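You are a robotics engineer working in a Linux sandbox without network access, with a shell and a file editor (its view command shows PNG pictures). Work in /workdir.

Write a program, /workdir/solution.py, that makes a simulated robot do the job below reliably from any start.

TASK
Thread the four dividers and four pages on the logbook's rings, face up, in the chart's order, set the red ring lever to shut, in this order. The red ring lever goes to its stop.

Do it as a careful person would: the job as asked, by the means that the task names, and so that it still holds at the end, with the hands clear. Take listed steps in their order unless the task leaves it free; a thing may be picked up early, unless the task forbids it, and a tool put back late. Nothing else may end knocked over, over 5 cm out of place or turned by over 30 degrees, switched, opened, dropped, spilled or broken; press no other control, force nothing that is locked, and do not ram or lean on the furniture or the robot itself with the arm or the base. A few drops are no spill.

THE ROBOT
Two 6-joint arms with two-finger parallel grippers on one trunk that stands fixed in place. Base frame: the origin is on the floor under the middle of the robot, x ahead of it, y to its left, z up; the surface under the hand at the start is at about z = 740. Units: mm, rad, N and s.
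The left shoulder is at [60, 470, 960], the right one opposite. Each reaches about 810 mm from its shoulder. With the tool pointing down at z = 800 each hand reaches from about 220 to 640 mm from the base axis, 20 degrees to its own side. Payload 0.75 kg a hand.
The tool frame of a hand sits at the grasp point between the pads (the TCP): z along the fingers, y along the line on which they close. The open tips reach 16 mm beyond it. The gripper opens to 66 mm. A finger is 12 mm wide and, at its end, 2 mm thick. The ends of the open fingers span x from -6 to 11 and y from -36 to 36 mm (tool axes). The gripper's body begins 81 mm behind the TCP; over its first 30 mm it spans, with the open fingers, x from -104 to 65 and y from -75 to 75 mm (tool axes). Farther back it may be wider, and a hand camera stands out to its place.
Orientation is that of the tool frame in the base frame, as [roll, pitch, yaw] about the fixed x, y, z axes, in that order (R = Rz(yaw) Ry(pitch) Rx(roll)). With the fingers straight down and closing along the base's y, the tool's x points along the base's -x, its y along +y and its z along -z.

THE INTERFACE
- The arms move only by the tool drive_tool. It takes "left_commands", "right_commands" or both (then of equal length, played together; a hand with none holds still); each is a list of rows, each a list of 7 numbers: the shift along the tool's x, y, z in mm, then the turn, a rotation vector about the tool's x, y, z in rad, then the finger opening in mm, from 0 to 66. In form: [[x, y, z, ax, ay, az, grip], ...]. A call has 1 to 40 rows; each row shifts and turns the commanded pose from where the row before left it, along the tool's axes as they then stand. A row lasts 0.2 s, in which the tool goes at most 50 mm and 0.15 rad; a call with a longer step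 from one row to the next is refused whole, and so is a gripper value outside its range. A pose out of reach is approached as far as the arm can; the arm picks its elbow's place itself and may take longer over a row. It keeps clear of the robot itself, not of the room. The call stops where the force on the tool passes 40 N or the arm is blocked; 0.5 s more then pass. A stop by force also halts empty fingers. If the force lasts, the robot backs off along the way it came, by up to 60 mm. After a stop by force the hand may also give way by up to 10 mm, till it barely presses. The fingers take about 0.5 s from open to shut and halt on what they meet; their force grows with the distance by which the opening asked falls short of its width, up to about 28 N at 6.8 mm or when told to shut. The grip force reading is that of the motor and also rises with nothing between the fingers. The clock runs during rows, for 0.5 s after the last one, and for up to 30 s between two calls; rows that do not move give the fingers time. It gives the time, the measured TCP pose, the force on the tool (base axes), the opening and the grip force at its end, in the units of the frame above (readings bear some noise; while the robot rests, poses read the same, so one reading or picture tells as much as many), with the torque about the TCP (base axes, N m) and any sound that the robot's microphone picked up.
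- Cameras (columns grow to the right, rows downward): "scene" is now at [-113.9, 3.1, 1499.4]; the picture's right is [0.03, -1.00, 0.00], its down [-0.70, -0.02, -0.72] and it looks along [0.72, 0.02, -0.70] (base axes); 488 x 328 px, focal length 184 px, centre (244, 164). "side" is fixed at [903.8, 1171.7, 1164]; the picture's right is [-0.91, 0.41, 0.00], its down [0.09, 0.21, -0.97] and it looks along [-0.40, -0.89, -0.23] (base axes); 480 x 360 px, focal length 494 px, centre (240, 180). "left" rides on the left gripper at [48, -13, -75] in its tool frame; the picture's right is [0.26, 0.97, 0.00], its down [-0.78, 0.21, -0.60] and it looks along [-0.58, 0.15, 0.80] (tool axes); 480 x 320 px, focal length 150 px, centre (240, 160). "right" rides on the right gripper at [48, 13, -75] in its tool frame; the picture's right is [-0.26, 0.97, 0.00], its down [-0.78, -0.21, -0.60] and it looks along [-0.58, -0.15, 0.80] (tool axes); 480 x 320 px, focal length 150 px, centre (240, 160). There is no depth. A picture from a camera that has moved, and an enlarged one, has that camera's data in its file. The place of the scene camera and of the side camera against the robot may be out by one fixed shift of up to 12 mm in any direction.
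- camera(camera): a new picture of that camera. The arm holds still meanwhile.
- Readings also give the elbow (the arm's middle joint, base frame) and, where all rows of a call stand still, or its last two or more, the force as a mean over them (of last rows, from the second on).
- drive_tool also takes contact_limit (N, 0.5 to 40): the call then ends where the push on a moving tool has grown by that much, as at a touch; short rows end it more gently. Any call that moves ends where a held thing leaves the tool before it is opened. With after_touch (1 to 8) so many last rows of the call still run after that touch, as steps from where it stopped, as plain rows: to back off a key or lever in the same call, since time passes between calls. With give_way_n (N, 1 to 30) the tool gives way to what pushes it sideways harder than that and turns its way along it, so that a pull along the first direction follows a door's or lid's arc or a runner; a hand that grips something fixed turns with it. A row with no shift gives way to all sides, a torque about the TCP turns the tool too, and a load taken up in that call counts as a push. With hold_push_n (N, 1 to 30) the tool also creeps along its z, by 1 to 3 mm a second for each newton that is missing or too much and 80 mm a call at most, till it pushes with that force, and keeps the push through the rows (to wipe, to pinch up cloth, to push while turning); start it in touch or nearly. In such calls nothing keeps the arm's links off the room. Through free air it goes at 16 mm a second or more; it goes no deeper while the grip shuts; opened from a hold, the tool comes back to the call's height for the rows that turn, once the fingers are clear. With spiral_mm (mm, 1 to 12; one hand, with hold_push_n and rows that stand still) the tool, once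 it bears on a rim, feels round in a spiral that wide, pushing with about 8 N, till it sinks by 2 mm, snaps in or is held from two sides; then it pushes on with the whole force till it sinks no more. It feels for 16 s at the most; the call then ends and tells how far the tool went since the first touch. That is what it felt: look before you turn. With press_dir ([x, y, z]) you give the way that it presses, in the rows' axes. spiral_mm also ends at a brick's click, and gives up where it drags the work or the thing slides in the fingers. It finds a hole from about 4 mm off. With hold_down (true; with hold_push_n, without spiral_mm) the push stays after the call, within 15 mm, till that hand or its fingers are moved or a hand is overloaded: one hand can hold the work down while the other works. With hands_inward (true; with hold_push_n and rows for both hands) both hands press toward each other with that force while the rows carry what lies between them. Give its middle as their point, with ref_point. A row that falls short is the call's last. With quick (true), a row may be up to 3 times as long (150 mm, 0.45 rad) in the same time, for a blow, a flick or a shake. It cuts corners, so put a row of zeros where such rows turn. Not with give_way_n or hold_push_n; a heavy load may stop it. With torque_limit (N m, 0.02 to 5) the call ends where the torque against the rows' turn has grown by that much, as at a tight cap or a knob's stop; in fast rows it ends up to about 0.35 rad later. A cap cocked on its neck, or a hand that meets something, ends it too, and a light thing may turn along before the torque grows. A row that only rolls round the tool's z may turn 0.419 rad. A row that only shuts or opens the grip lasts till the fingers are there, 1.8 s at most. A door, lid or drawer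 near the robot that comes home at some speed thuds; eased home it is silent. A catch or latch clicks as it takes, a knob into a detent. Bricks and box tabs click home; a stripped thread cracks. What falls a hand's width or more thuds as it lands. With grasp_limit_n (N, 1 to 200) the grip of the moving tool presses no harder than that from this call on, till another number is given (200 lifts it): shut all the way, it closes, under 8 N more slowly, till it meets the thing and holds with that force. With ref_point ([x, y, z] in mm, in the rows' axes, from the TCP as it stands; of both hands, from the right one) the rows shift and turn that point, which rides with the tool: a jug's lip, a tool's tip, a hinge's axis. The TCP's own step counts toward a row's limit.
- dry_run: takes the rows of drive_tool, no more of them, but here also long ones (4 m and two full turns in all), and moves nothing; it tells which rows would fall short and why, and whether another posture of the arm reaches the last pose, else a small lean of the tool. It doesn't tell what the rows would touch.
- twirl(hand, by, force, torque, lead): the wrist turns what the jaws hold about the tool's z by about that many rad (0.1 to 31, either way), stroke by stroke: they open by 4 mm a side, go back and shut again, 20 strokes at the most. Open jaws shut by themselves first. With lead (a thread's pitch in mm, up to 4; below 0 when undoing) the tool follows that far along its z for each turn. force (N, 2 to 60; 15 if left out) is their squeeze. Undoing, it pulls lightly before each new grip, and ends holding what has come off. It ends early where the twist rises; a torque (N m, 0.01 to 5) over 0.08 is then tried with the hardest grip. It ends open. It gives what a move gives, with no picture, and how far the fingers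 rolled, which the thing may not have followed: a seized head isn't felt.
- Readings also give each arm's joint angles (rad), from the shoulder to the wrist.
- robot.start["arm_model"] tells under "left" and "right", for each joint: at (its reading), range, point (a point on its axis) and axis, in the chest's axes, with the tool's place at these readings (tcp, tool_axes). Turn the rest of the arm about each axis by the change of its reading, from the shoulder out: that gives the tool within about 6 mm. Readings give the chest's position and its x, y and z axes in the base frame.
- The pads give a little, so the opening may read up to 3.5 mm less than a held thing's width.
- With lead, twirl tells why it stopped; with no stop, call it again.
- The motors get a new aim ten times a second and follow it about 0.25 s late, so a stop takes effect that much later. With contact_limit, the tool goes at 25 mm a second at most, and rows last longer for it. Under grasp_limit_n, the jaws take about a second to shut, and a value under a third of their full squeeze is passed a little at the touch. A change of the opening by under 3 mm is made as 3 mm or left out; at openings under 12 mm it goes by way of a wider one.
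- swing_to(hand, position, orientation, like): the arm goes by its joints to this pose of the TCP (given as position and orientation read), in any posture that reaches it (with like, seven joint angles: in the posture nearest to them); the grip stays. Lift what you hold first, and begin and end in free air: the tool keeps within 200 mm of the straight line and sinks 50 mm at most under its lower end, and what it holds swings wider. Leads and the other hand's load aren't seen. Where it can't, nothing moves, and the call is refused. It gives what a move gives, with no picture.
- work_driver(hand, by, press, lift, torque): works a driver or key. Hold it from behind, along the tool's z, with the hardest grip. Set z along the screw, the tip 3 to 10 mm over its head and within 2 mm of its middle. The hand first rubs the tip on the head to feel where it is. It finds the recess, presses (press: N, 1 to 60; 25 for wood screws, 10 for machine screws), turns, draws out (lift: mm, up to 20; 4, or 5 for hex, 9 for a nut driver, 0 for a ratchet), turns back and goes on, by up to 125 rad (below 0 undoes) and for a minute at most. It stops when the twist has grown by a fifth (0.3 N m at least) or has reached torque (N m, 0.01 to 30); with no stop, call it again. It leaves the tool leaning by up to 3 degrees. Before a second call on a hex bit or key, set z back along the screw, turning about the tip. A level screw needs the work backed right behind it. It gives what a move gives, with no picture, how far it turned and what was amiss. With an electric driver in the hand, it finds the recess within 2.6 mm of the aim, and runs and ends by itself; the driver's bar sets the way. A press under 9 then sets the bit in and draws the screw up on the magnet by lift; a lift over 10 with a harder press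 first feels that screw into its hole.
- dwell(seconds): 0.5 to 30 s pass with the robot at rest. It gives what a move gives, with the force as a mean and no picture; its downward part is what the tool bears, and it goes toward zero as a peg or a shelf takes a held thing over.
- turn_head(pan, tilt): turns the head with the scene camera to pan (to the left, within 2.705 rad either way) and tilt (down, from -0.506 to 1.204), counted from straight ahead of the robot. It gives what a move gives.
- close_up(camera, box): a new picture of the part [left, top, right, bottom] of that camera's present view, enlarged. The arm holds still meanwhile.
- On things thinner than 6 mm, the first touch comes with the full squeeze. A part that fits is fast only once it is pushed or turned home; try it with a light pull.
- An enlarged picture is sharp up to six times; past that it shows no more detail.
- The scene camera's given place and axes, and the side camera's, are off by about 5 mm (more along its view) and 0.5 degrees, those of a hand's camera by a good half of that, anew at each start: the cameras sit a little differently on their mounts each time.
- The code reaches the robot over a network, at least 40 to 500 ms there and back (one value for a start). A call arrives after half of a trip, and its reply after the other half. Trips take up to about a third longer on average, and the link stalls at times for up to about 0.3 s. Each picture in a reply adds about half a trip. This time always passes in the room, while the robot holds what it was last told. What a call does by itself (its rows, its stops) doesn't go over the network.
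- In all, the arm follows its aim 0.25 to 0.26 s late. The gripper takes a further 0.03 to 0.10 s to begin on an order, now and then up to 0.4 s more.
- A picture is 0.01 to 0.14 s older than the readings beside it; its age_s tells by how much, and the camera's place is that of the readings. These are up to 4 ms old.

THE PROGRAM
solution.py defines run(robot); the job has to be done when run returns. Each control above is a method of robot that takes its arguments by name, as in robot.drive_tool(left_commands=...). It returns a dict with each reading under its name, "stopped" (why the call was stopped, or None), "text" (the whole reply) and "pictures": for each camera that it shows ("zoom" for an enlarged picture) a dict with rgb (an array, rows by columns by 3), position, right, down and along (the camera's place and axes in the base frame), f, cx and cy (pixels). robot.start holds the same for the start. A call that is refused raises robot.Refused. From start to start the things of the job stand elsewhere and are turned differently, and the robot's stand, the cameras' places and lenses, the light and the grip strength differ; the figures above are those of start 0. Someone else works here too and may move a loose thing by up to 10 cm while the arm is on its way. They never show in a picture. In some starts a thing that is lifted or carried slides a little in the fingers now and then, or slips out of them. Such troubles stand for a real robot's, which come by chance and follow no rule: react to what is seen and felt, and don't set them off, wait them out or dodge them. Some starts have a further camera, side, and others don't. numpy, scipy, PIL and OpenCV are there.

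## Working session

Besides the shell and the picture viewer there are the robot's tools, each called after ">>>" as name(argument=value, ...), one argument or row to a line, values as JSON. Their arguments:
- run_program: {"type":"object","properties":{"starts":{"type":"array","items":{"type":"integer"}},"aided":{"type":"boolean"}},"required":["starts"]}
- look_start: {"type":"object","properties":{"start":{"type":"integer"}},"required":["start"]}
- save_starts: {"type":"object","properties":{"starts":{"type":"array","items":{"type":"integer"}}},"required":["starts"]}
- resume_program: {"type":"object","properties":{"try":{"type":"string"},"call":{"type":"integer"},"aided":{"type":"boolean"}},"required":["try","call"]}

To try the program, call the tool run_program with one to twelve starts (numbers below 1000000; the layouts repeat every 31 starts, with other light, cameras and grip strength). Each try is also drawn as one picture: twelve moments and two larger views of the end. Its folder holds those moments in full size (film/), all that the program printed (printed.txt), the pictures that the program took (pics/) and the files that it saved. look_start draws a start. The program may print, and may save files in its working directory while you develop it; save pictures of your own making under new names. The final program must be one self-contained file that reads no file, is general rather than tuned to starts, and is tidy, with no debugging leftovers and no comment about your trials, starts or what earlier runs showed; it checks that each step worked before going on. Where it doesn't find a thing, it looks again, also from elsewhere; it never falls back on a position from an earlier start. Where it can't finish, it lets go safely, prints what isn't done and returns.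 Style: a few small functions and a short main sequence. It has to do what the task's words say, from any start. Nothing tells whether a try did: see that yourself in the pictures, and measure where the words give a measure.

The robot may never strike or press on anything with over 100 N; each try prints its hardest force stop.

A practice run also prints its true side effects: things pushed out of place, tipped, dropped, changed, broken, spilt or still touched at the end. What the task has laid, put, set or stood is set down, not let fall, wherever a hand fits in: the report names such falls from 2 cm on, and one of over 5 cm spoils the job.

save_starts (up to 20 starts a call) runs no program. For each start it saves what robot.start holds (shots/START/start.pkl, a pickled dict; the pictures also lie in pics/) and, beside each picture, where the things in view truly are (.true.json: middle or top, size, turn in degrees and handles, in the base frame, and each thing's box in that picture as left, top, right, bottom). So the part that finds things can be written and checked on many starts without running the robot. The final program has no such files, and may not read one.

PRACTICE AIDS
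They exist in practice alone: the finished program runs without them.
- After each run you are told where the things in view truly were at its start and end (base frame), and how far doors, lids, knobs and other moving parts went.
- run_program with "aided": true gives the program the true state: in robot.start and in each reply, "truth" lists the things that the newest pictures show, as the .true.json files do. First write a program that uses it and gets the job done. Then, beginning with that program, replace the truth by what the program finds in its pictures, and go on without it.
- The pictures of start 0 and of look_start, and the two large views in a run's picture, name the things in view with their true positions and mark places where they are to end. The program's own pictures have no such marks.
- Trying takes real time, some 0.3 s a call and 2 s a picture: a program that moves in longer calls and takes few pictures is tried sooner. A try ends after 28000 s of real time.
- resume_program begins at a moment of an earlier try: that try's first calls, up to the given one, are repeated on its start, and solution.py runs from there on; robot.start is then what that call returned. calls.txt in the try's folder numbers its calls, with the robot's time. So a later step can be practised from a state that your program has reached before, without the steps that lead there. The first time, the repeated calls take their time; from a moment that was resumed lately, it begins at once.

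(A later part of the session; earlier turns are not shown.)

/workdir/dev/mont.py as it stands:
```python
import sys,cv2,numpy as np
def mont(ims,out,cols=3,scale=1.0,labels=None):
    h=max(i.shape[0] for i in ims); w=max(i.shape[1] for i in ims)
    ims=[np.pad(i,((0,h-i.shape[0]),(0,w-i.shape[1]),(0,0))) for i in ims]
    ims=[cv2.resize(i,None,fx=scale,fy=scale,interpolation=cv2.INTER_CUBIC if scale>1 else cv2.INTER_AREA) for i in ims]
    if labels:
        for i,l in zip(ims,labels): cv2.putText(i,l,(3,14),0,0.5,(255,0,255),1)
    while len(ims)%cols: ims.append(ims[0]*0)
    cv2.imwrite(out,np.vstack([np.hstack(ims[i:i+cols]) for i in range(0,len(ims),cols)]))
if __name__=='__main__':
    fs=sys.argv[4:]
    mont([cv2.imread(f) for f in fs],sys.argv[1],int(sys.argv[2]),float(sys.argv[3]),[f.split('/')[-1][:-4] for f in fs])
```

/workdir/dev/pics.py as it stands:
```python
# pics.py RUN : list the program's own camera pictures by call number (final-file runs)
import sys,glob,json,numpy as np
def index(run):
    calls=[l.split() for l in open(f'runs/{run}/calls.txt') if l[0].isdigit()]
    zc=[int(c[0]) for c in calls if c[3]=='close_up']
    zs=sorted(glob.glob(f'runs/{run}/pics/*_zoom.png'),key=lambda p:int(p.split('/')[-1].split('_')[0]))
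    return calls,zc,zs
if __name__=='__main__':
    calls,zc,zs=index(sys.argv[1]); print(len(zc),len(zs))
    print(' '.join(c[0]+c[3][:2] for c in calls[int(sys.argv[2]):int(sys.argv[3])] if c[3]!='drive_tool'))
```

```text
truly, at the start (base frame, mm): blue divider middle [554.0, 263.0, 786.0], turned -91.0 degrees; shut down page middle [380.0, -254.0, 762.0], its own corners [[295.0, -204.0, 761.0], [294.0, -312.0, 762.0], [465.0, -312.0, 762.0], [465.0, -204.0, 762.0]], 100% lying open; green divider middle [555.0, -408.0, 786.0], turned -85.0 degrees; cameras page middle [380.0, 436.0, 762.0], its own corners [[295.0, 486.0, 761.0], [295.0, 378.0, 761.0], [465.0, 378.0, 762.0], [465.0, 486.0, 762.0]], 100% lying open; yellow divider middle [541.0, 449.0, 786.0], turned -86.0 degrees; batteries page middle [380.0, -388.0, 762.0], its own corners [[295.0, -338.0, 761.0], [295.0, -446.0, 761.0], [465.0, -446.0, 762.0], [465.0, -338.0, 762.0]], 100% lying open; red divider middle [568.0, -250.0, 786.0], turned -90.0 degrees; start up page middle [380.0, 302.0, 762.0], its own corners [[295.0, 352.0, 761.0], [295.0, 244.0, 761.0], [465.0, 244.0, 762.0], [465.0, 352.0, 762.0]], 100% lying open; logbook binder middle [510.0, -69.0, 756.0], turned -107.0 degrees; logbook ring bow middle [532.0, 5.0, 774.0], turned to 45.0 degrees (shut 0.0, open 45.0); logbook front cover middle [570.0, 128.0, 741.0], turned to -0.0 degrees (shut 90.0, open 0.0); logbook spine middle [540.0, 30.0, 741.0], turned to -0.0 degrees (shut 90.0, open 0.0)
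truly, at the end (base frame, mm): blue divider middle [504.0, -80.0, 744.0], turned -107.0 degrees; shut down page middle [505.0, -75.0, 745.0], its own corners [[441.0, 0.0, 745.0], [405.0, -101.0, 745.0], [566.0, -158.0, 745.0], [602.0, -56.0, 745.0]], 100% lying open; green divider middle [505.0, -81.0, 746.0], turned -107.0 degrees; cameras page middle [505.0, -75.0, 747.0], its own corners [[440.0, 0.0, 747.0], [405.0, -102.0, 747.0], [566.0, -158.0, 747.0], [602.0, -56.0, 747.0]], 100% lying open; yellow divider middle [505.0, -80.0, 748.0], turned -108.0 degrees; batteries page middle [505.0, -75.0, 749.0], its own corners [[441.0, 0.0, 749.0], [405.0, -101.0, 749.0], [566.0, -159.0, 749.0], [602.0, -57.0, 749.0]], 100% lying open; red divider middle [506.0, -81.0, 750.0], turned -108.0 degrees; start up page middle [506.0, -77.0, 751.0], its own corners [[439.0, -4.0, 750.0], [407.0, -107.0, 750.0], [570.0, -157.0, 750.0], [602.0, -54.0, 751.0]], 100% lying open; logbook binder middle [510.0, -68.0, 756.0], turned -107.0 degrees; red ring lever middle [453.0, 16.0, 761.0], turned to -0.0 degrees (shut 0.0, open 45.0)
truly, parts that move: logbook ring bow turns from 0 (shut) to 45 (open) degrees: 45 at the start, -0 to 45 on the way, -0 at the end; logbook front cover turns from 90 (shut) to 0 (open) degrees: -0 at the start, -0 to -0 on the way, -0 at the end; logbook spine turns from 90 (shut) to 0 (open) degrees: -0 at the start, -0 to -0 on the way, -0 at the end; red ring lever turns from 0 (shut) to 45 (open) degrees: 45 at the start, -0 to 45 on the way, -0 at the end; hole punch lever turns from 0 (shut) to 16 (open) degrees: -0 at the start, -0 to -0 on the way, -0 at the end
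All eight sheets are on the rings, and the rings are shut.

start 1013: the program ran to its end; ended at 817 s after 561 calls; force stops 0; side effects: none; picture: runs/071_start1013/film.png
truly, at the start (base frame, mm): blue divider middle [558.0, 231.0, 786.0], turned -86.0 degrees; shut down page middle [380.0, -304.0, 762.0], its own corners [[294.0, -254.0, 761.0], [294.0, -362.0, 762.0], [465.0, -362.0, 762.0], [465.0, -254.0, 762.0]], 100% lying open; green divider middle [555.0, -461.0, 786.0], turned -85.0 degrees; cameras page middle [380.0, 386.0, 762.0], its own corners [[295.0, 436.0, 761.0], [295.0, 328.0, 761.0], [466.0, 328.0, 762.0], [466.0, 436.0, 762.0]], 100% lying open; yellow divider middle [545.0, 391.0, 786.0], turned -95.0 degrees; batteries page middle [380.0, -438.0, 762.0], its own corners [[294.0, -388.0, 761.0], [294.0, -496.0, 761.0], [465.0, -496.0, 762.0], [465.0, -388.0, 762.0]], 100% lying open; red divider middle [568.0, -300.0, 786.0], turned -90.0 degrees; start up page middle [380.0, 252.0, 762.0], its own corners [[295.0, 302.0, 761.0], [295.0, 194.0, 761.0], [466.0, 194.0, 762.0], [466.0, 302.0, 762.0]], 100% lying open; logbook binder middle [426.0, -118.0, 756.0], turned -81.0 degrees; red ring lever middle [330.0, -69.0, 751.0], turned to 45.0 degrees (shut 0.0, open 45.0); logbook ring bow middle [413.0, -42.0, 774.0], turned to 45.0 degrees (shut 0.0, open 45.0); logbook front cover middle [393.0, 85.0, 741.0], turned to -0.0 degrees (shut 90.0, open 0.0); logbook spine middle [409.0, -16.0, 741.0], turned to -0.0 degrees (shut 90.0, open 0.0)
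truly, at the end (base frame, mm): blue divider middle [431.0, -127.0, 744.0], turned -81.0 degrees; shut down page middle [429.0, -121.0, 745.0], its own corners [[335.0, -88.0, 745.0], [356.0, -194.0, 745.0], [524.0, -161.0, 745.0], [503.0, -55.0, 745.0]], 100% lying open; green divider middle [428.0, -126.0, 746.0], turned -82.0 degrees; cameras page middle [428.0, -120.0, 747.0], its own corners [[335.0, -85.0, 747.0], [353.0, -192.0, 747.0], [522.0, -163.0, 747.0], [504.0, -57.0, 747.0]], 100% lying open; yellow divider middle [427.0, -127.0, 748.0], turned -82.0 degrees; batteries page middle [427.0, -120.0, 749.0], its own corners [[335.0, -84.0, 749.0], [352.0, -191.0, 749.0], [521.0, -163.0, 749.0], [504.0, -57.0, 749.0]], 100% lying open; red divider middle [426.0, -127.0, 750.0], turned -82.0 degrees; start up page middle [428.0, -123.0, 751.0], its own corners [[336.0, -86.0, 751.0], [353.0, -193.0, 750.0], [522.0, -167.0, 750.0], [505.0, -61.0, 751.0]], 100% lying open; logbook binder middle [427.0, -114.0, 756.0], turned -81.0 degrees; red ring lever middle [339.0, -63.0, 761.0], turned to -0.0 degrees (shut 0.0, open 45.0)
truly, parts that move: red ring lever turns from 0 (shut) to 45 (open) degrees: 45 at the start, -0 to 45 on the way, -0 at the end; logbook ring bow turns from 0 (shut) to 45 (open) degrees: 45 at the start, -0 to 45 on the way, -0 at the end; logbook front cover turns from 90 (shut) to 0 (open) degrees: -0 at the start, -0 to -0 on the way, -0 at the end; logbook spine turns from 90 (shut) to 0 (open) degrees: -0 at the start, -0 to -0 on the way, -0 at the end; hole punch lever turns from 0 (shut) to 16 (open) degrees: -0 at the start, -0 to -0 on the way, -0 at the end
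All eight sheets are on the rings, and the rings are shut.

start 1012: the program ran to its end; ended at 905 s after 647 calls; force stops 0; side effects: none; picture: runs/071_start1012/film.png
truly, at the start (base frame, mm): blue divider middle [572.0, 173.0, 786.0], turned -90.0 degrees; shut down page middle [380.0, -354.0, 762.0], its own corners [[294.0, -304.0, 761.0], [294.0, -412.0, 762.0], [465.0, -412.0, 762.0], [465.0, -304.0, 762.0]], 100% lying open; green divider middle [546.0, -517.0, 786.0], turned -97.0 degrees; cameras page middle [380.0, 336.0, 762.0], its own corners [[295.0, 386.0, 761.0], [295.0, 278.0, 761.0], [466.0, 278.0, 762.0], [466.0, 386.0, 762.0]], 100% lying open; yellow divider middle [549.0, 345.0, 786.0], turned -96.0 degrees; batteries page middle [380.0, -488.0, 762.0], its own corners [[294.0, -438.0, 761.0], [294.0, -546.0, 761.0], [465.0, -546.0, 762.0], [465.0, -438.0, 762.0]], 100% lying open; red divider middle [568.0, -350.0, 786.0], turned -90.0 degrees; start up page middle [380.0, 202.0, 762.0], its own corners [[295.0, 252.0, 761.0], [295.0, 144.0, 761.0], [466.0, 144.0, 762.0], [466.0, 252.0, 762.0]], 100% lying open; logbook binder middle [439.0, -184.0, 756.0], turned -94.0 degrees; red ring lever middle [357.0, -114.0, 751.0], turned to 45.0 degrees (shut 0.0, open 45.0); logbook ring bow middle [445.0, -108.0, 774.0], turned to 45.0 degrees (shut 0.0, open 45.0); logbook front cover middle [455.0, 20.0, 741.0], turned to -0.0 degrees (shut 90.0, open 0.0); logbook spine middle [447.0, -82.0, 741.0], turned to -0.0 degrees (shut 90.0, open 0.0)
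truly, at the end (base frame, mm): blue divider middle [445.0, -199.0, 744.0], turned -94.0 degrees; shut down page middle [444.0, -194.0, 745.0], its own corners [[361.0, -138.0, 745.0], [355.0, -246.0, 743.0], [525.0, -257.0, 745.0], [532.0, -149.0, 745.0]], 100% lying open; green divider middle [445.0, -198.0, 746.0], turned -94.0 degrees; cameras page middle [444.0, -194.0, 747.0], its own corners [[362.0, -138.0, 747.0], [355.0, -246.0, 747.0], [525.0, -257.0, 747.0], [532.0, -149.0, 747.0]], 100% lying open; yellow divider middle [444.0, -199.0, 748.0], turned -95.0 degrees; batteries page middle [446.0, -196.0, 749.0], its own corners [[362.0, -143.0, 749.0], [359.0, -251.0, 749.0], [530.0, -256.0, 749.0], [533.0, -148.0, 749.0]], 100% lying open; red divider middle [445.0, -200.0, 750.0], turned -94.0 degrees; start up page middle [444.0, -194.0, 751.0], its own corners [[362.0, -139.0, 751.0], [355.0, -246.0, 750.0], [526.0, -257.0, 750.0], [533.0, -149.0, 751.0]], 100% lying open; logbook binder middle [445.0, -187.0, 756.0], turned -94.0 degrees; red ring lever middle [370.0, -119.0, 761.0], turned to -0.0 degrees (shut 0.0, open 45.0); logbook ring bow middle [448.0, -134.0, 775.0], turned to -0.0 degrees (shut 0.0, open 45.0)
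truly, parts that move: red ring lever turns from 0 (shut) to 45 (open) degrees: 45 at the start, -0 to 45 on the way, -0 at the end; logbook ring bow turns from 0 (shut) to 45 (open) degrees: 45 at the start, -0 to 45 on the way, -0 at the end; logbook front cover turns from 90 (shut) to 0 (open) degrees: -0 at the start, -0 to -0 on the way, -0 at the end; logbook spine turns from 90 (shut) to 0 (open) degrees: -0 at the start, -0 to -0 on the way, -0 at the end; hole punch lever turns from 0 (shut) to 16 (open) degrees: -0 at the start, -0 to -0 on the way, -0 at the end
All eight sheets are on the rings, and the rings are shut.

start 1002: the program ran to its end; ended at 838 s after 588 calls; force stops 0; side effects: none; picture: runs/071_start1002/film.png
truly, at the start (base frame, mm): blue divider middle [548.0, 171.0, 786.0], turned -85.0 degrees; shut down page middle [380.0, -354.0, 762.0], its own corners [[294.0, -304.0, 761.0], [294.0, -412.0, 762.0], [465.0, -412.0, 762.0], [465.0, -304.0, 762.0]], 100% lying open; green divider middle [545.0, -516.0, 786.0], turned -88.0 degrees; cameras page middle [380.0, 336.0, 762.0], its own corners [[295.0, 386.0, 761.0], [295.0, 278.0, 761.0], [466.0, 278.0, 762.0], [466.0, 386.0, 762.0]], 100% lying open; yellow divider middle [560.0, 341.0, 786.0], turned -96.0 degrees; batteries page middle [380.0, -488.0, 762.0], its own corners [[294.0, -438.0, 761.0], [294.0, -546.0, 761.0], [465.0, -546.0, 762.0], [465.0, -438.0, 762.0]], 100% lying open; red divider middle [568.0, -350.0, 786.0], turned -90.0 degrees; start up page middle [380.0, 202.0, 762.0], its own corners [[295.0, 252.0, 761.0], [295.0, 144.0, 761.0], [466.0, 144.0, 762.0], [466.0, 252.0, 762.0]], 100% lying open; logbook binder middle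 [418.0, -182.0, 756.0], turned -91.0 degrees; red ring lever middle [333.0, -116.0, 751.0], turned to 45.0 degrees (shut 0.0, open 45.0); logbook ring bow middle [420.0, -105.0, 774.0], turned to 45.0 degrees (shut 0.0, open 45.0); logbook front cover middle [423.0, 23.0, 741.0], turned to -0.0 degrees (shut 90.0, open 0.0); logbook spine middle [420.0, -79.0, 741.0], turned to -0.0 degrees (shut 90.0, open 0.0)
truly, at the end (base frame, mm): blue divider middle [419.0, -193.0, 744.0], turned -92.0 degrees; shut down page middle [423.0, -189.0, 745.0], its own corners [[336.0, -141.0, 745.0], [339.0, -249.0, 745.0], [510.0, -245.0, 745.0], [507.0, -137.0, 745.0]], 100% lying open; green divider middle [420.0, -193.0, 746.0], turned -93.0 degrees; cameras page middle [422.0, -188.0, 747.0], its own corners [[337.0, -137.0, 747.0], [336.0, -245.0, 746.0], [507.0, -247.0, 747.0], [508.0, -139.0, 747.0]], 100% lying open; yellow divider middle [421.0, -193.0, 748.0], turned -93.0 degrees; batteries page middle [420.0, -190.0, 749.0], its own corners [[336.0, -137.0, 749.0], [332.0, -245.0, 748.0], [503.0, -250.0, 749.0], [506.0, -142.0, 749.0]], 100% lying open; red divider middle [420.0, -195.0, 749.0], turned -91.0 degrees; start up page middle [419.0, -189.0, 751.0], its own corners [[335.0, -138.0, 750.0], [333.0, -245.0, 750.0], [504.0, -249.0, 750.0], [506.0, -141.0, 751.0]], 100% lying open; logbook binder middle [421.0, -181.0, 756.0], turned -91.0 degrees; red ring lever middle [344.0, -117.0, 761.0], turned to -0.0 degrees (shut 0.0, open 45.0); logbook ring bow middle [422.0, -128.0, 775.0], turned to -0.0 degrees (shut 0.0, open 45.0)
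truly, parts that move: red ring lever turns from 0 (shut) to 45 (open) degrees: 45 at the start, -0 to 45 on the way, -0 at the end; logbook ring bow turns from 0 (shut) to 45 (open) degrees: 45 at the start, -0 to 45 on the way, -0 at the end; logbook front cover turns from 90 (shut) to 0 (open) degrees: -0 at the start, -0 to -0 on the way, -0 at the end; logbook spine turns from 90 (shut) to 0 (open) degrees: -0 at the start, -0 to -0 on the way, -0 at the end; hole punch lever turns from 0 (shut) to 16 (open) degrees: -0 at the start, -0 to -0 on the way, -0 at the end
All eight sheets are on the rings, and the rings are shut.

start 1010: the program ran to its end; ended at 1021 s after 618 calls; force stops 0; side effects: none; picture: runs/071_start1010/film.png
truly, at the start (base frame, mm): blue divider middle [562.0, 288.0, 786.0], turned -90.0 degrees; shut down page middle [380.0, -254.0, 762.0], its own corners [[294.0, -204.0, 761.0], [294.0, -312.0, 762.0], [465.0, -312.0, 762.0], [465.0, -204.0, 762.0]], 100% lying open; green divider middle [561.0, -400.0, 786.0], turned -91.0 degrees; cameras page middle [380.0, 436.0, 762.0], its own corners [[295.0, 486.0, 761.0], [295.0, 378.0, 761.0], [466.0, 378.0, 762.0], [466.0, 486.0, 762.0]], 100% lying open; yellow divider middle [553.0, 440.0, 786.0], turned -89.0 degrees; batteries page middle [380.0, -388.0, 762.0], its own corners [[294.0, -338.0, 761.0], [294.0, -446.0, 761.0], [465.0, -446.0, 762.0], [465.0, -338.0, 762.0]], 100% lying open; red divider middle [568.0, -250.0, 786.0], turned -90.0 degrees; start up page middle [380.0, 302.0, 762.0], its own corners [[295.0, 352.0, 761.0], [295.0, 244.0, 761.0], [466.0, 244.0, 762.0], [466.0, 352.0, 762.0]], 100% lying open; logbook binder middle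 [503.0, -70.0, 756.0], turned -79.0 degrees; red ring lever middle [406.0, -24.0, 751.0], turned to 45.0 degrees (shut 0.0, open 45.0); logbook ring bow middle [488.0, 6.0, 774.0], turned to 45.0 degrees (shut 0.0, open 45.0); logbook front cover middle [464.0, 132.0, 741.0], turned to -0.0 degrees (shut 90.0, open 0.0); logbook spine middle [484.0, 31.0, 741.0], turned to -0.0 degrees (shut 90.0, open 0.0)
truly, at the end (base frame, mm): blue divider middle [504.0, -78.0, 744.0], turned -82.0 degrees; shut down page middle [503.0, -74.0, 745.0], its own corners [[411.0, -35.0, 745.0], [426.0, -142.0, 745.0], [595.0, -120.0, 745.0], [581.0, -13.0, 745.0]], 100% lying open; green divider middle [505.0, -77.0, 746.0], turned -81.0 degrees; cameras page middle [502.0, -74.0, 747.0], its own corners [[411.0, -36.0, 747.0], [426.0, -143.0, 747.0], [595.0, -119.0, 747.0], [580.0, -12.0, 747.0]], 100% lying open; yellow divider middle [504.0, -78.0, 748.0], turned -81.0 degrees; batteries page middle [503.0, -74.0, 749.0], its own corners [[412.0, -37.0, 749.0], [427.0, -143.0, 749.0], [596.0, -119.0, 749.0], [581.0, -12.0, 749.0]], 100% lying open; red divider middle [505.0, -78.0, 750.0], turned -81.0 degrees; start up page middle [504.0, -72.0, 751.0], its own corners [[411.0, -38.0, 751.0], [430.0, -144.0, 750.0], [598.0, -114.0, 750.0], [579.0, -7.0, 751.0]], 100% lying open; logbook binder middle [503.0, -66.0, 756.0], turned -80.0 degrees; red ring lever middle [415.0, -17.0, 761.0], turned to -0.0 degrees (shut 0.0, open 45.0)
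truly, parts that move: red ring lever turns from 0 (shut) to 45 (open) degrees: 45 at the start, -0 to 45 on the way, -0 at the end; logbook ring bow turns from 0 (shut) to 45 (open) degrees: 45 at the start, -0 to 45 on the way, -0 at the end; logbook front cover turns from 90 (shut) to 0 (open) degrees: -0 at the start, -0 to -0 on the way, -0 at the end; logbook spine turns from 90 (shut) to 0 (open) degrees: -0 at the start, -0 to -0 on the way, -0 at the end; hole punch lever turns from 0 (shut) to 16 (open) degrees: -0 at the start, -0 to -0 on the way, -0 at the end
All eight sheets are on the rings, and the rings are shut.

start 1016: the program ran to its end; ended at 968 s after 620 calls; force stops 0; side effects: none; picture: runs/071_start1016/film.png
truly, at the start (base frame, mm): blue divider middle [554.0, 281.0, 786.0], turned -97.0 degrees; shut down page middle [380.0, -254.0, 762.0], its own corners [[294.0, -204.0, 761.0], [294.0, -312.0, 762.0], [465.0, -312.0, 762.0], [465.0, -204.0, 762.0]], 100% lying open; green divider middle [542.0, -413.0, 786.0], turned -95.0 degrees; cameras page middle [380.0, 436.0, 762.0], its own corners [[295.0, 486.0, 761.0], [295.0, 378.0, 761.0], [466.0, 378.0, 762.0], [466.0, 486.0, 762.0]], 100% lying open; yellow divider middle [560.0, 462.0, 786.0], turned -91.0 degrees; batteries page middle [380.0, -388.0, 762.0], its own corners [[294.0, -338.0, 761.0], [294.0, -446.0, 761.0], [465.0, -446.0, 762.0], [465.0, -338.0, 762.0]], 100% lying open; red divider middle [568.0, -250.0, 786.0], turned -90.0 degrees; start up page middle [380.0, 302.0, 762.0], its own corners [[295.0, 352.0, 761.0], [295.0, 244.0, 761.0], [466.0, 244.0, 762.0], [466.0, 352.0, 762.0]], 100% lying open; logbook binder middle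 [450.0, -68.0, 756.0], turned -75.0 degrees; red ring lever middle [349.0, -28.0, 751.0], turned to 45.0 degrees (shut 0.0, open 45.0); logbook front cover middle [398.0, 131.0, 741.0], turned to -0.0 degrees (shut 90.0, open 0.0); logbook ring bow middle [430.0, 7.0, 774.0], turned to 45.0 degrees (shut 0.0, open 45.0); logbook spine middle [424.0, 32.0, 741.0], turned to -0.0 degrees (shut 90.0, open 0.0)
truly, at the end (base frame, mm): blue divider middle [456.0, -80.0, 744.0], turned -75.0 degrees; shut down page middle [453.0, -76.0, 745.0], its own corners [[358.0, -46.0, 745.0], [382.0, -152.0, 745.0], [549.0, -114.0, 745.0], [525.0, -9.0, 745.0]], 100% lying open; green divider middle [457.0, -80.0, 746.0], turned -75.0 degrees; cameras page middle [454.0, -77.0, 747.0], its own corners [[359.0, -48.0, 747.0], [384.0, -153.0, 747.0], [550.0, -113.0, 747.0], [525.0, -8.0, 747.0]], 100% lying open; yellow divider middle [453.0, -80.0, 748.0], turned -76.0 degrees; batteries page middle [453.0, -77.0, 749.0], its own corners [[358.0, -48.0, 749.0], [384.0, -153.0, 749.0], [550.0, -113.0, 749.0], [525.0, -8.0, 749.0]], 100% lying open; red divider middle [454.0, -81.0, 750.0], turned -75.0 degrees; start up page middle [455.0, -75.0, 751.0], its own corners [[359.0, -49.0, 751.0], [388.0, -153.0, 750.0], [553.0, -108.0, 750.0], [524.0, -4.0, 751.0]], 100% lying open; logbook binder middle [453.0, -68.0, 756.0], turned -75.0 degrees; red ring lever middle [360.0, -27.0, 761.0], turned to -0.0 degrees (shut 0.0, open 45.0)
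truly, parts that move: red ring lever turns from 0 (shut) to 45 (open) degrees: 45 at the start, -0 to 45 on the way, -0 at the end; logbook front cover turns from 90 (shut) to 0 (open) degrees: -0 at the start, -0 to -0 on the way, -0 at the end; logbook ring bow turns from 0 (shut) to 45 (open) degrees: 45 at the start, -0 to 45 on the way, -0 at the end; logbook spine turns from 90 (shut) to 0 (open) degrees: -0 at the start, -0 to -0 on the way, -0 at the end; hole punch lever turns from 0 (shut) to 16 (open) degrees: -0 at the start, -0 to -0 on the way, -0 at the end
A step was broken off, because the fingers do not get round its corner
All eight sheets are on the rings, and the rings are shut.

start 1021: the program ran to its end; ended at 854 s after 571 calls; force stops 0; side effects: none; picture: runs/071_start1021/film.png
truly, at the start (base frame, mm): blue divider middle [546.0, 164.0, 786.0], turned -91.0 degrees; shut down page middle [380.0, -354.0, 762.0], its own corners [[294.0, -304.0, 761.0], [294.0, -412.0, 762.0], [465.0, -412.0, 762.0], [465.0, -304.0, 762.0]], 100% lying open; green divider middle [562.0, -509.0, 786.0], turned -85.0 degrees; cameras page middle [380.0, 336.0, 762.0], its own corners [[295.0, 386.0, 761.0], [295.0, 278.0, 761.0], [466.0, 278.0, 762.0], [466.0, 386.0, 762.0]], 100% lying open; yellow divider middle [566.0, 341.0, 786.0], turned -93.0 degrees; batteries page middle [380.0, -488.0, 762.0], its own corners [[294.0, -438.0, 761.0], [294.0, -546.0, 761.0], [465.0, -546.0, 762.0], [465.0, -438.0, 762.0]], 100% lying open; red divider middle [568.0, -350.0, 786.0], turned -90.0 degrees; start up page middle [380.0, 202.0, 762.0], its own corners [[295.0, 252.0, 761.0], [295.0, 144.0, 761.0], [466.0, 144.0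, 762.0], [466.0, 252.0, 762.0]], 100% lying open; logbook binder middle [426.0, -180.0, 756.0], turned -93.0 degrees; red ring lever middle [342.0, -111.0, 751.0], turned to 45.0 degrees (shut 0.0, open 45.0); logbook ring bow middle [430.0, -103.0, 774.0], turned to 45.0 degrees (shut 0.0, open 45.0); logbook spine middle [431.0, -77.0, 741.0], turned to -0.0 degrees (shut 90.0, open 0.0); logbook front cover middle [436.0, 25.0, 741.0], turned to -0.0 degrees (shut 90.0, open 0.0)
truly, at the end (base frame, mm): blue divider middle [427.0, -190.0, 744.0], turned -92.0 degrees; shut down page middle [427.0, -185.0, 745.0], its own corners [[343.0, -133.0, 745.0], [340.0, -241.0, 745.0], [510.0, -246.0, 745.0], [514.0, -138.0, 745.0]], 100% lying open; green divider middle [426.0, -191.0, 746.0], turned -93.0 degrees; cameras page middle [427.0, -185.0, 747.0], its own corners [[343.0, -132.0, 747.0], [339.0, -240.0, 747.0], [510.0, -246.0, 747.0], [514.0, -138.0, 747.0]], 100% lying open; yellow divider middle [425.0, -191.0, 748.0], turned -93.0 degrees; batteries page middle [426.0, -186.0, 749.0], its own corners [[343.0, -132.0, 749.0], [339.0, -240.0, 749.0], [509.0, -247.0, 749.0], [514.0, -139.0, 749.0]], 100% lying open; red divider middle [426.0, -191.0, 750.0], turned -93.0 degrees; start up page middle [424.0, -186.0, 751.0], its own corners [[342.0, -132.0, 751.0], [336.0, -240.0, 750.0], [507.0, -249.0, 751.0], [512.0, -141.0, 751.0]], 100% lying open; logbook binder middle [426.0, -178.0, 756.0], turned -92.0 degrees; red ring lever middle [350.0, -111.0, 761.0], turned to -0.0 degrees (shut 0.0, open 45.0); logbook ring bow middle [428.0, -125.0, 775.0], turned to -0.0 degrees (shut 0.0, open 45.0)
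truly, parts that move: red ring lever turns from 0 (shut) to 45 (open) degrees: 45 at the start, -0 to 45 on the way, -0 at the end; logbook ring bow turns from 0 (shut) to 45 (open) degrees: 45 at the start, -0 to 45 on the way, -0 at the end; logbook spine turns from 90 (shut) to 0 (open) degrees: -0 at the start, -0 to -0 on the way, -0 at the end; logbook front cover turns from 90 (shut) to 0 (open) degrees: -0 at the start, -0 to -0 on the way, -0 at the end; hole punch lever turns from 0 (shut) to 16 (open) degrees: -0 at the start, -0 to -0 on the way, -0 at the end
All eight sheets are on the rings, and the rings are shut.

start 1029: the program ran to its end; ended at 846 s after 586 calls; force stops 0; side effects: none; picture: runs/071_start1029/film.png
truly, at the start (base frame, mm): blue divider middle [552.0, 281.0, 786.0], turned -85.0 degrees; shut down page middle [380.0, -254.0, 762.0], its own corners [[294.0, -204.0, 761.0], [294.0, -312.0, 762.0], [465.0, -312.0, 762.0], [465.0, -204.0, 762.0]], 100% lying open; green divider middle [561.0, -409.0, 786.0], turned -83.0 degrees; cameras page middle [380.0, 436.0, 762.0], its own corners [[295.0, 486.0, 761.0], [295.0, 378.0, 761.0], [466.0, 378.0, 762.0], [466.0, 486.0, 762.0]], 100% lying open; yellow divider middle [547.0, 449.0, 786.0], turned -81.0 degrees; batteries page middle [380.0, -388.0, 762.0], its own corners [[294.0, -338.0, 761.0], [294.0, -446.0, 761.0], [465.0, -446.0, 762.0], [465.0, -338.0, 762.0]], 100% lying open; red divider middle [568.0, -250.0, 786.0], turned -90.0 degrees; start up page middle [380.0, 302.0, 762.0], its own corners [[295.0, 352.0, 761.0], [295.0, 244.0, 761.0], [466.0, 244.0, 762.0], [466.0, 352.0, 762.0]], 100% lying open; logbook binder middle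 [437.0, -65.0, 756.0], turned -101.0 degrees; red ring lever middle [363.0, 14.0, 751.0], turned to 45.0 degrees (shut 0.0, open 45.0); logbook ring bow middle [451.0, 11.0, 774.0], turned to 45.0 degrees (shut 0.0, open 45.0); logbook spine middle [456.0, 36.0, 741.0], turned to -0.0 degrees (shut 90.0, open 0.0); logbook front cover middle [475.0, 137.0, 741.0], turned to -0.0 degrees (shut 90.0, open 0.0)
truly, at the end (base frame, mm): blue divider middle [439.0, -77.0, 744.0], turned -100.0 degrees; shut down page middle [440.0, -72.0, 745.0], its own corners [[364.0, -9.0, 745.0], [347.0, -115.0, 745.0], [515.0, -143.0, 745.0], [533.0, -36.0, 745.0]], 100% lying open; green divider middle [439.0, -78.0, 746.0], turned -100.0 degrees; cameras page middle [440.0, -73.0, 747.0], its own corners [[364.0, -9.0, 747.0], [346.0, -116.0, 747.0], [514.0, -144.0, 747.0], [532.0, -38.0, 747.0]], 100% lying open; yellow divider middle [438.0, -78.0, 748.0], turned -100.0 degrees; batteries page middle [441.0, -74.0, 749.0], its own corners [[364.0, -11.0, 749.0], [347.0, -118.0, 749.0], [516.0, -145.0, 749.0], [533.0, -38.0, 749.0]], 100% lying open; red divider middle [439.0, -78.0, 750.0], turned -100.0 degrees; start up page middle [439.0, -74.0, 751.0], its own corners [[363.0, -11.0, 752.0], [346.0, -118.0, 750.0], [515.0, -145.0, 750.0], [532.0, -38.0, 751.0]], 100% lying open; logbook binder middle [441.0, -65.0, 756.0], turned -100.0 degrees; red ring lever middle [374.0, 12.0, 761.0], turned to -0.0 degrees (shut 0.0, open 45.0)
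truly, parts that move: red ring lever turns from 0 (shut) to 45 (open) degrees: 45 at the start, -0 to 45 on the way, -0 at the end; logbook ring bow turns from 0 (shut) to 45 (open) degrees: 45 at the start, -0 to 45 on the way, -0 at the end; logbook spine turns from 90 (shut) to 0 (open) degrees: -0 at the start, -0 to -0 on the way, -0 at the end; logbook front cover turns from 90 (shut) to 0 (open) degrees: -0 at the start, -0 to -0 on the way, -0 at the end; hole punch lever turns from 0 (shut) to 16 (open) degrees: -0 at the start, -0 to -0 on the way, -0 at the end
All eight sheets are on the rings, and the rings are shut.

start 1037: the program ran to its end; ended at 694 s after 431 calls; force stops 0; side effects: none; picture: runs/071_start1037/film.png
truly, at the start (base frame, mm): blue divider middle [558.0, 288.0, 786.0], turned -91.0 degrees; shut down page middle [380.0, -254.0, 762.0], its own corners [[294.0, -204.0, 761.0], [294.0, -312.0, 762.0], [465.0, -312.0, 762.0], [465.0, -204.0, 762.0]], 100% lying open; green divider middle [562.0, -423.0, 786.0], turned -86.0 degrees; cameras page middle [380.0, 436.0, 762.0], its own corners [[295.0, 486.0, 761.0], [295.0, 378.0, 761.0], [466.0, 378.0, 762.0], [466.0, 486.0, 762.0]], 100% lying open; yellow divider middle [558.0, 444.0, 786.0], turned -88.0 degrees; batteries page middle [380.0, -388.0, 762.0], its own corners [[294.0, -338.0, 761.0], [294.0, -446.0, 761.0], [465.0, -446.0, 762.0], [465.0, -338.0, 762.0]], 100% lying open; red divider middle [540.0, -250.0, 786.0], turned -90.0 degrees; start up page middle [380.0, 302.0, 762.0], its own corners [[295.0, 352.0, 761.0], [295.0, 244.0, 761.0], [466.0, 244.0, 762.0], [466.0, 352.0, 762.0]], 100% lying open; logbook binder middle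 [458.0, -71.0, 756.0], turned -100.0 degrees; red ring lever middle [383.0, 7.0, 751.0], turned to 45.0 degrees (shut 0.0, open 45.0); logbook ring bow middle [471.0, 5.0, 774.0], turned to 45.0 degrees (shut 0.0, open 45.0); logbook front cover middle [493.0, 132.0, 741.0], turned to -0.0 degrees (shut 90.0, open 0.0); logbook spine middle [476.0, 31.0, 741.0], turned to -0.0 degrees (shut 90.0, open 0.0)
truly, at the end (base frame, mm): blue divider middle [454.0, -82.0, 744.0], turned -101.0 degrees; shut down page middle [454.0, -78.0, 745.0], its own corners [[381.0, -11.0, 745.0], [358.0, -116.0, 745.0], [525.0, -153.0, 745.0], [548.0, -47.0, 745.0]], 100% lying open; green divider middle [457.0, -82.0, 746.0], turned -101.0 degrees; cameras page middle [458.0, -79.0, 747.0], its own corners [[379.0, -18.0, 747.0], [366.0, -125.0, 747.0], [535.0, -147.0, 747.0], [549.0, -40.0, 747.0]], 100% lying open; yellow divider middle [457.0, -82.0, 748.0], turned -101.0 degrees; batteries page middle [379.0, -228.0, 773.0], its own corners [[469.0, -264.0, 780.0], [381.0, -325.0, 794.0], [290.0, -198.0, 802.0], [366.0, -130.0, 769.0]], 100% lying open; red divider middle [540.0, -250.0, 786.0], turned -90.0 degrees; start up page middle [380.0, 302.0, 762.0], its own corners [[295.0, 352.0, 761.0], [295.0, 244.0, 761.0], [466.0, 244.0, 762.0], [466.0, 352.0, 762.0]], 100% lying open; logbook binder middle [458.0, -71.0, 756.0], turned -100.0 degrees; red ring lever middle [383.0, 7.0, 751.0], turned to 45.0 degrees (shut 0.0, open 45.0)
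truly, parts that move: red ring lever turns from 0 (shut) to 45 (open) degrees: 45 at the start, 45 to 45 on the way, 45 at the end; logbook ring bow turns from 0 (shut) to 45 (open) degrees: 45 at the start, 45 to 45 on the way, 45 at the end; logbook front cover turns from 90 (shut) to 0 (open) degrees: -0 at the start, -0 to -0 on the way, -0 at the end; logbook spine turns from 90 (shut) to 0 (open) degrees: -0 at the start, -0 to -0 on the way, -0 at the end; hole punch lever turns from 0 (shut) to 16 (open) degrees: -0 at the start, -0 to -0 on the way, -0 at the end
A step was broken off, because it is not to be seen in the fingers
A step was broken off, because it is not to be seen in the fingers
A step was broken off, because it is not to be seen in the fingers
A step was broken off, because it is not to be seen in the fingers
A step was broken off, because it is not to be seen in the fingers
Stopped, because a step failed again and again. Not done: the yellow page, the red divider, the red page, the ring lever.
```

```bash
cd /workdir; awk '/grip \(.divider., .green/{p=1} p' runs/071_start611838/dbg.txt | grep -v " sheet \| rims " | head -90 | cut -c1-130
```

```text
166 grip ('divider', 'green') (30, 36, 0) 34 28.2
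168 fix right [ 1.7  0.1 -1.5 -0.  -0.1 -0.5] 1.5 172 189
170 fix right [ 0.1 -0.8  0.1 -0.   0.1  0.2] 0.6 114 131
170 target 0.95 [-0.2 -0.2  0. ]
181 fix right [ 1.7  0.3  0.5 -0.1  0.3  0.1] 0.8 267 283
182 fix left [ 0.1 -0.2  0.2  0.   0.   0. ] 0.2 134 152
186 width 0.8 0.8
191 fix left [ 0.   0.7  0.3 -0.2 -0.1 -0.1] 0.6 119 146
192 fix right [ 0.5  0.7 -0.3  0.2 -0.1 -0.2] 0.8 239 275
197 width 0.8 0.8
201 watch 190
203 check ('binder', 'white') 0.91 [-0.  0.  0.]
204 fix left [-0.4  0.3 -0.6 -0.   0.2  0.1] 0.7 243 281
206 fix right [ 0.2 -2.   1.6 -0.4  0.1  0.2] 1.6 392 447
208 binder [-0.   0.1 -0.   0.2 -0.2  1.1] 0.96
208 holes [-2.5 -6.2 45.  -3.2 -5.  44. ]
208 pitch 38
212 binder [-0.  -0.   0.   0.1  0.1  0.3] 0.96
212 holes [ 0.1 -2.6 18.2  0.5 -2.4 17.6]
217 binder [-0.  -0.  -0.   0.1 -0.1  0.5] 0.95
217 holes [ 0.  -0.9  6.1  0.4 -0.7  6.7]
220 binder [ 1.5  3.   0.   0.  -0.   0.3] 0.93
220 holes [ 0.3  1.1 -6.4  1.5  0.3 -6.1]
220 HOLES ('divider', 'green') 0 [ 0.3  1.1 -6.4  1.5  0.3 -6.1] -14.6
224 binder [ 0.6 -3.8 -0.   0.1  0.1  1.1] 0.97
224 holes [-2.9 -4.2 53.7 -3.4 -3.6 53.2]
224 pitch 39
228 binder [-0.   0.  -0.   0.1 -0.1  0.5] 0.96
228 holes [ 0.  -0.8 16.1  0.1 -1.5 15.4]
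233 binder [-0.   0.   0.   0.1 -0.1  0.3] 0.91
233 holes [-2.2 -1.1  5.3 -1.7 -1.3  5. ]
236 binder [ 0.  -0.   0.   0.1 -0.1  0.3] 0.91
236 holes [-0.5 -0.3  6.  -0.3  0.1  5.7]
239 binder [ 0.8  2.2  0.   0.  -0.1  0.3] 0.92
239 holes [ 0.9  0.7 -7.4  1.9 -0.1 -6.1]
239 HOLES ('divider', 'green') 0 [ 0.9  0.7 -7.4  1.9 -0.1 -6.1] -14.4
243 binder [ 0.8 -1.5 -0.   0.2  0.2  1.1] 0.96
243 holes [-4.9 -5.2 51.5 -5.4 -4.7 51.3]
243 pitch 39
247 binder [ 0.  -0.   0.   0.2  0.   0.4] 0.94
247 holes [ 0.4 -0.  16.7  0.4  0.  16. ]
250 binder [-0.  -0.  -0.   0.1  0.   0.2] 0.91
250 holes [-0.4  0.4  5.9 -0.2  0.3  6.3]
253 binder [1.1 2.  0.  0.1 0.  0.1] 0.91
253 holes [ 1.2  0.7 -7.4  0.1  1.  -4.9]
253 HOLES ('divider', 'green') 0 [ 1.2  0.7 -7.4  0.1  1.  -4.9] -14.4
257 binder [ 0.1 -0.6 -0.   0.1  0.2  1. ] 0.95
257 holes [-5.7 -6.7 49.3 -6.2 -6.8 49.1]
257 pitch 39
261 binder [-0.   0.  -0.   0.1 -0.   0.4] 0.93
261 holes [-0.9 -0.  15.3 -0.7 -0.5 15. ]
264 binder [-0.   0.  -0.   0.1  0.1  0.3] 0.9
264 holes [-1.2  0.1  5.3 -0.9  0.6  5. ]
267 binder [1.2 2.5 0.  0.1 0.  0.2] 0.9
267 holes [ 1.3  0.8 -7.4 -0.1  0.5 -4.7]
267 HOLES ('divider', 'green') 0 [ 1.3  0.8 -7.4 -0.1  0.5 -4.7] -14.4
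269 TROUBLE its holes do not go onto the posts
278 fix right [ 0.5 -1.1  1.6  0.1 -0.  -0.4] 0.8 275 300
279 fix left [ 0.1 -1.1 -1.8  0.4  0.1 -0.1] 0.7 127 145
284 width 0.8 0.8
289 fix left [ 2.5 -0.3  0.5 -0.  -0.2 -0.5] 1.6 217 240
290 fix right [ 0.8  0.  -0.4  0.1 -0.1 -0.1] 0.7 259 286
295 width 0.8 0.8
299 watch 190
301 check ('binder', 'white') 0.83 [-0.2 -1.6 -0.3]
302 fix left [ 0.8 -0.7  2.6  0.4  0.3  0.3] 1.1 219 265
304 fix right [ 0.4 -2.7  0.1 -0.2  0.   0.5] 1.2 371 405
306 binder [ 0.   0.1  0.   0.2 -0.3  1.3] 0.9
306 holes [-7.7 -7.6 34.2 -8.  -6.9 31.1]
306 pitch 39
310 binder [-0.  -0.  -0.   0.1 -0.1  0.5] 0.91
310 holes [-0.4 -3.9 14.5 -0.  -3.9 13.9]
315 binder [-0.9 -0.5 -0.   0.1 -0.   0.5] 0.88
315 holes [-0.6 -0.3  0.6  0.2 -0.5 -0.2]
320 binder [-1.1 -1.3  0.   0.1 -0.1  0.5] 0.9
320 holes [-0.8 -0.3  0.2 -0.6 -0.2 -0.5]
325 binder [-0.3 -0.4 -0.   0.1 -0.1  0.6] 0.89
325 holes [-1.6 -0.8 -0.5 -1.2 -1.2 -0.5]
330 binder [ 0.  -0.3  0.   0.2 -0.   0.5] 0.89
330 holes [-0.7 -0.1  2.4  0.2 -0.3  1.9]
335 binder [-0.   0.   0.   0.1 -0.   0.5] 0.89
335 holes [-1.8 -0.5  1.6 -0.5 -1.1  0.5]
338 binder [ 1.3  3.7 -0.   0.1 -0.1  0.6] 0.88
338 holes [ 1.7  0.1 -8.2  0.8 -0.2 -5.7]
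338 HOLES ('divider', 'green') 0 [ 1.7  0.1 -8.2  0.8 -0.2 -5.7] -14.4
342 binder [-0.  -7.2 -0.  -0.1 -0.1  0.5] 0.91
342 holes [-3.4 -6.4 30.8 -3.  -7.5 28.6]
342 pitch 40
346 binder [ 0.  -0.1  0.   0.1 -0.2  0.6] 0.88
346 holes [-0.8 -1.  13.3  0.1 -0.4 13.5]
```

```bash
cd /workdir && awk '/grip \(.page., .yellow/{p=1} p' runs/071_start1037/dbg.txt | head -40 | cut -c1-150
```

```text
324 grip ('page', 'yellow') (66, 36, 0) 26 28.7
326 fix right [ 0.2  1.6  0.6 -0.3 -0.   0. ] 0.9 351 418
328 fix right [ 0.6  1.1 -0.8  0.1 -0.1 -0.1] 1.4 236 328
328 target 0.95 [-0.1  0.   0. ]
343 fix right [-0.8  0.2  1.  -0.1  0.   0.1] 0.7 216 227
344 fix left [ 1.4 -1.2  0.1  0.1  0.3  0.2] 0.7 78 78
345 sheet [ 0.1  8.3 -4.1 -0.5 -1.5  6.1 -0.3 -0.6 -0.9  0.5 -1.5  0. ] 0.96
349 width 1.1 1.4
354 fix left [ 0.4 -0.7  0.7  0.2  0.2  0. ] 0.8 63 76
355 fix right [-0.4 -0.5  0.4  0.1 -0.   0.2] 0.6 146 154
356 sheet [ 0.4  1.  -0.1 -0.2 -2.1 -3.4 -1.2 -1.  -1.4  1.  -1.6  0. ] 0.93
360 width 1.4 1.2
364 watch 190
366 check ('binder', 'white') 0.89 [ 0.1  0.  -0. ]
367 fix left [-0.1  0.3  0.2  0.1  0.   0. ] 0.5 167 189
369 fix right [-1.  -1.3 -0.3 -0.  -0.1 -0. ] 0.7 216 234
371 binder [-0.1  0.1  0.   0.2  0.2  0.4] 0.93
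371 sheet [ -2.6   2.6  -2.2   3.4   2.    3.2 -19.1   4.   -0.4  -0.8   4.2  -1.5] 0.2
371 TROUBLE it is not to be seen in the fingers
380 fix right [ 1.4 -1.4  0.1  0.1  0.  -0.1] 0.5 209 215
381 fix left [ 1.4 -1.  -0.2  0.   0.2  0.3] 0.4 75 79
382 sheet [  0.1 -16.5   4.7  11.1   0.1  27.9   0.6  -1.2   0.2  -0.2   0.1   0. ] 0.28
382 TROUBLE it is not to be seen in the fingers
391 fix right [ 0.4 -0.5  0.1 -0.  -0.1 -0. ] 0.3 206 214
392 fix left [ 1.7 -0.8 -0.5  0.   0.3  0.2] 0.4 75 77
393 sheet [-0.1  5.  -2.6 10.9 -7.1  3.3 -0.   1.2 -0.3  0.1  0.3 -0.1] 0.27
393 TROUBLE it is not to be seen in the fingers
402 fix right [-0.2 -0.3  0.1 -0.  -0.1 -0. ] 0.2 207 216
403 fix left [ 1.7 -1.2 -0.6  0.   0.4  0.2] 0.4 73 77
404 sheet [ 0.1 -7.9  2.8 11.3 -5.8 19.8  1.   0.8 -0.1  0.6  0.8 -0.1] 0.19
404 TROUBLE it is not to be seen in the fingers
413 fix right [ 0.6 -0.2  0.2 -0.1 -0.   0. ] 0.2 202 214
414 fix left [ 1.8 -1.1 -1.   0.   0.4  0.2] 0.4 72 78
415 sheet [ 0.1  5.5  4.5 12.2 -3.7  9.1  0.3  0.1  0.3 -0.3  0.2  0. ] 0.27
415 TROUBLE it is not to be seen in the fingers
```

```bash
cd /workdir && cat dev/z.py; ls runs/071_start611838/ | grep -E "fit(16[0-9]|15[0-9]|203|217|220)"; ls runs/071_start611838/pics | sed -n 1,5p; cd runs/071_start611838; python3 ../../dev/mont.py /tmp/m.png 3 0.55 fit203_check_0.jpg fit217_sheet_0.jpg fit217_sheet_1.jpg fit220_sheet_0.jpg fit220_sheet_1.jpg fit224_sheet_1.jpg; cd ../071_start1037; python3 ../../dev/mont.py /tmp/m2.png 3 0.55 fit356_sheet_0.jpg fit367_fix_0.jpg fit369_fix_0.jpg fit371_sheet_0.jpg fit371_sheet_1.jpg fit382_sheet_0.jpg
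```

```text
# z.py RUN cols scale calls... : enlarged pictures of a final-file run
import sys,cv2,numpy as np; sys.path.insert(0,'dev')
from pics import index
from mont import mont
calls,zc,zs=index(sys.argv[1]); ns=[int(a) for a in sys.argv[4:]]
mont([(255*(cv2.imread(zs[zc.index(n)])/255.)**.8).astype(np.uint8) for n in ns],'/tmp/a.png',int(sys.argv[2]),float(sys.argv[3]),list(map(str,ns)))
fit151_sheet_0.jpg
fit151_sheet_1.jpg
fit154_sheet_0.jpg
fit154_sheet_1.jpg
fit157_sheet_0.jpg
fit157_sheet_1.jpg
fit163_check_0.jpg
fit164_check_0.jpg
fit165_check_0.jpg
fit168_fix_0.jpg
fit203_check_0.jpg
fit217_sheet_0.jpg
fit217_sheet_1.jpg
fit220_sheet_0.jpg
fit220_sheet_1.jpg
000_left.json
000_left.png
000_right.json
000_right.png
000_scene.json
```

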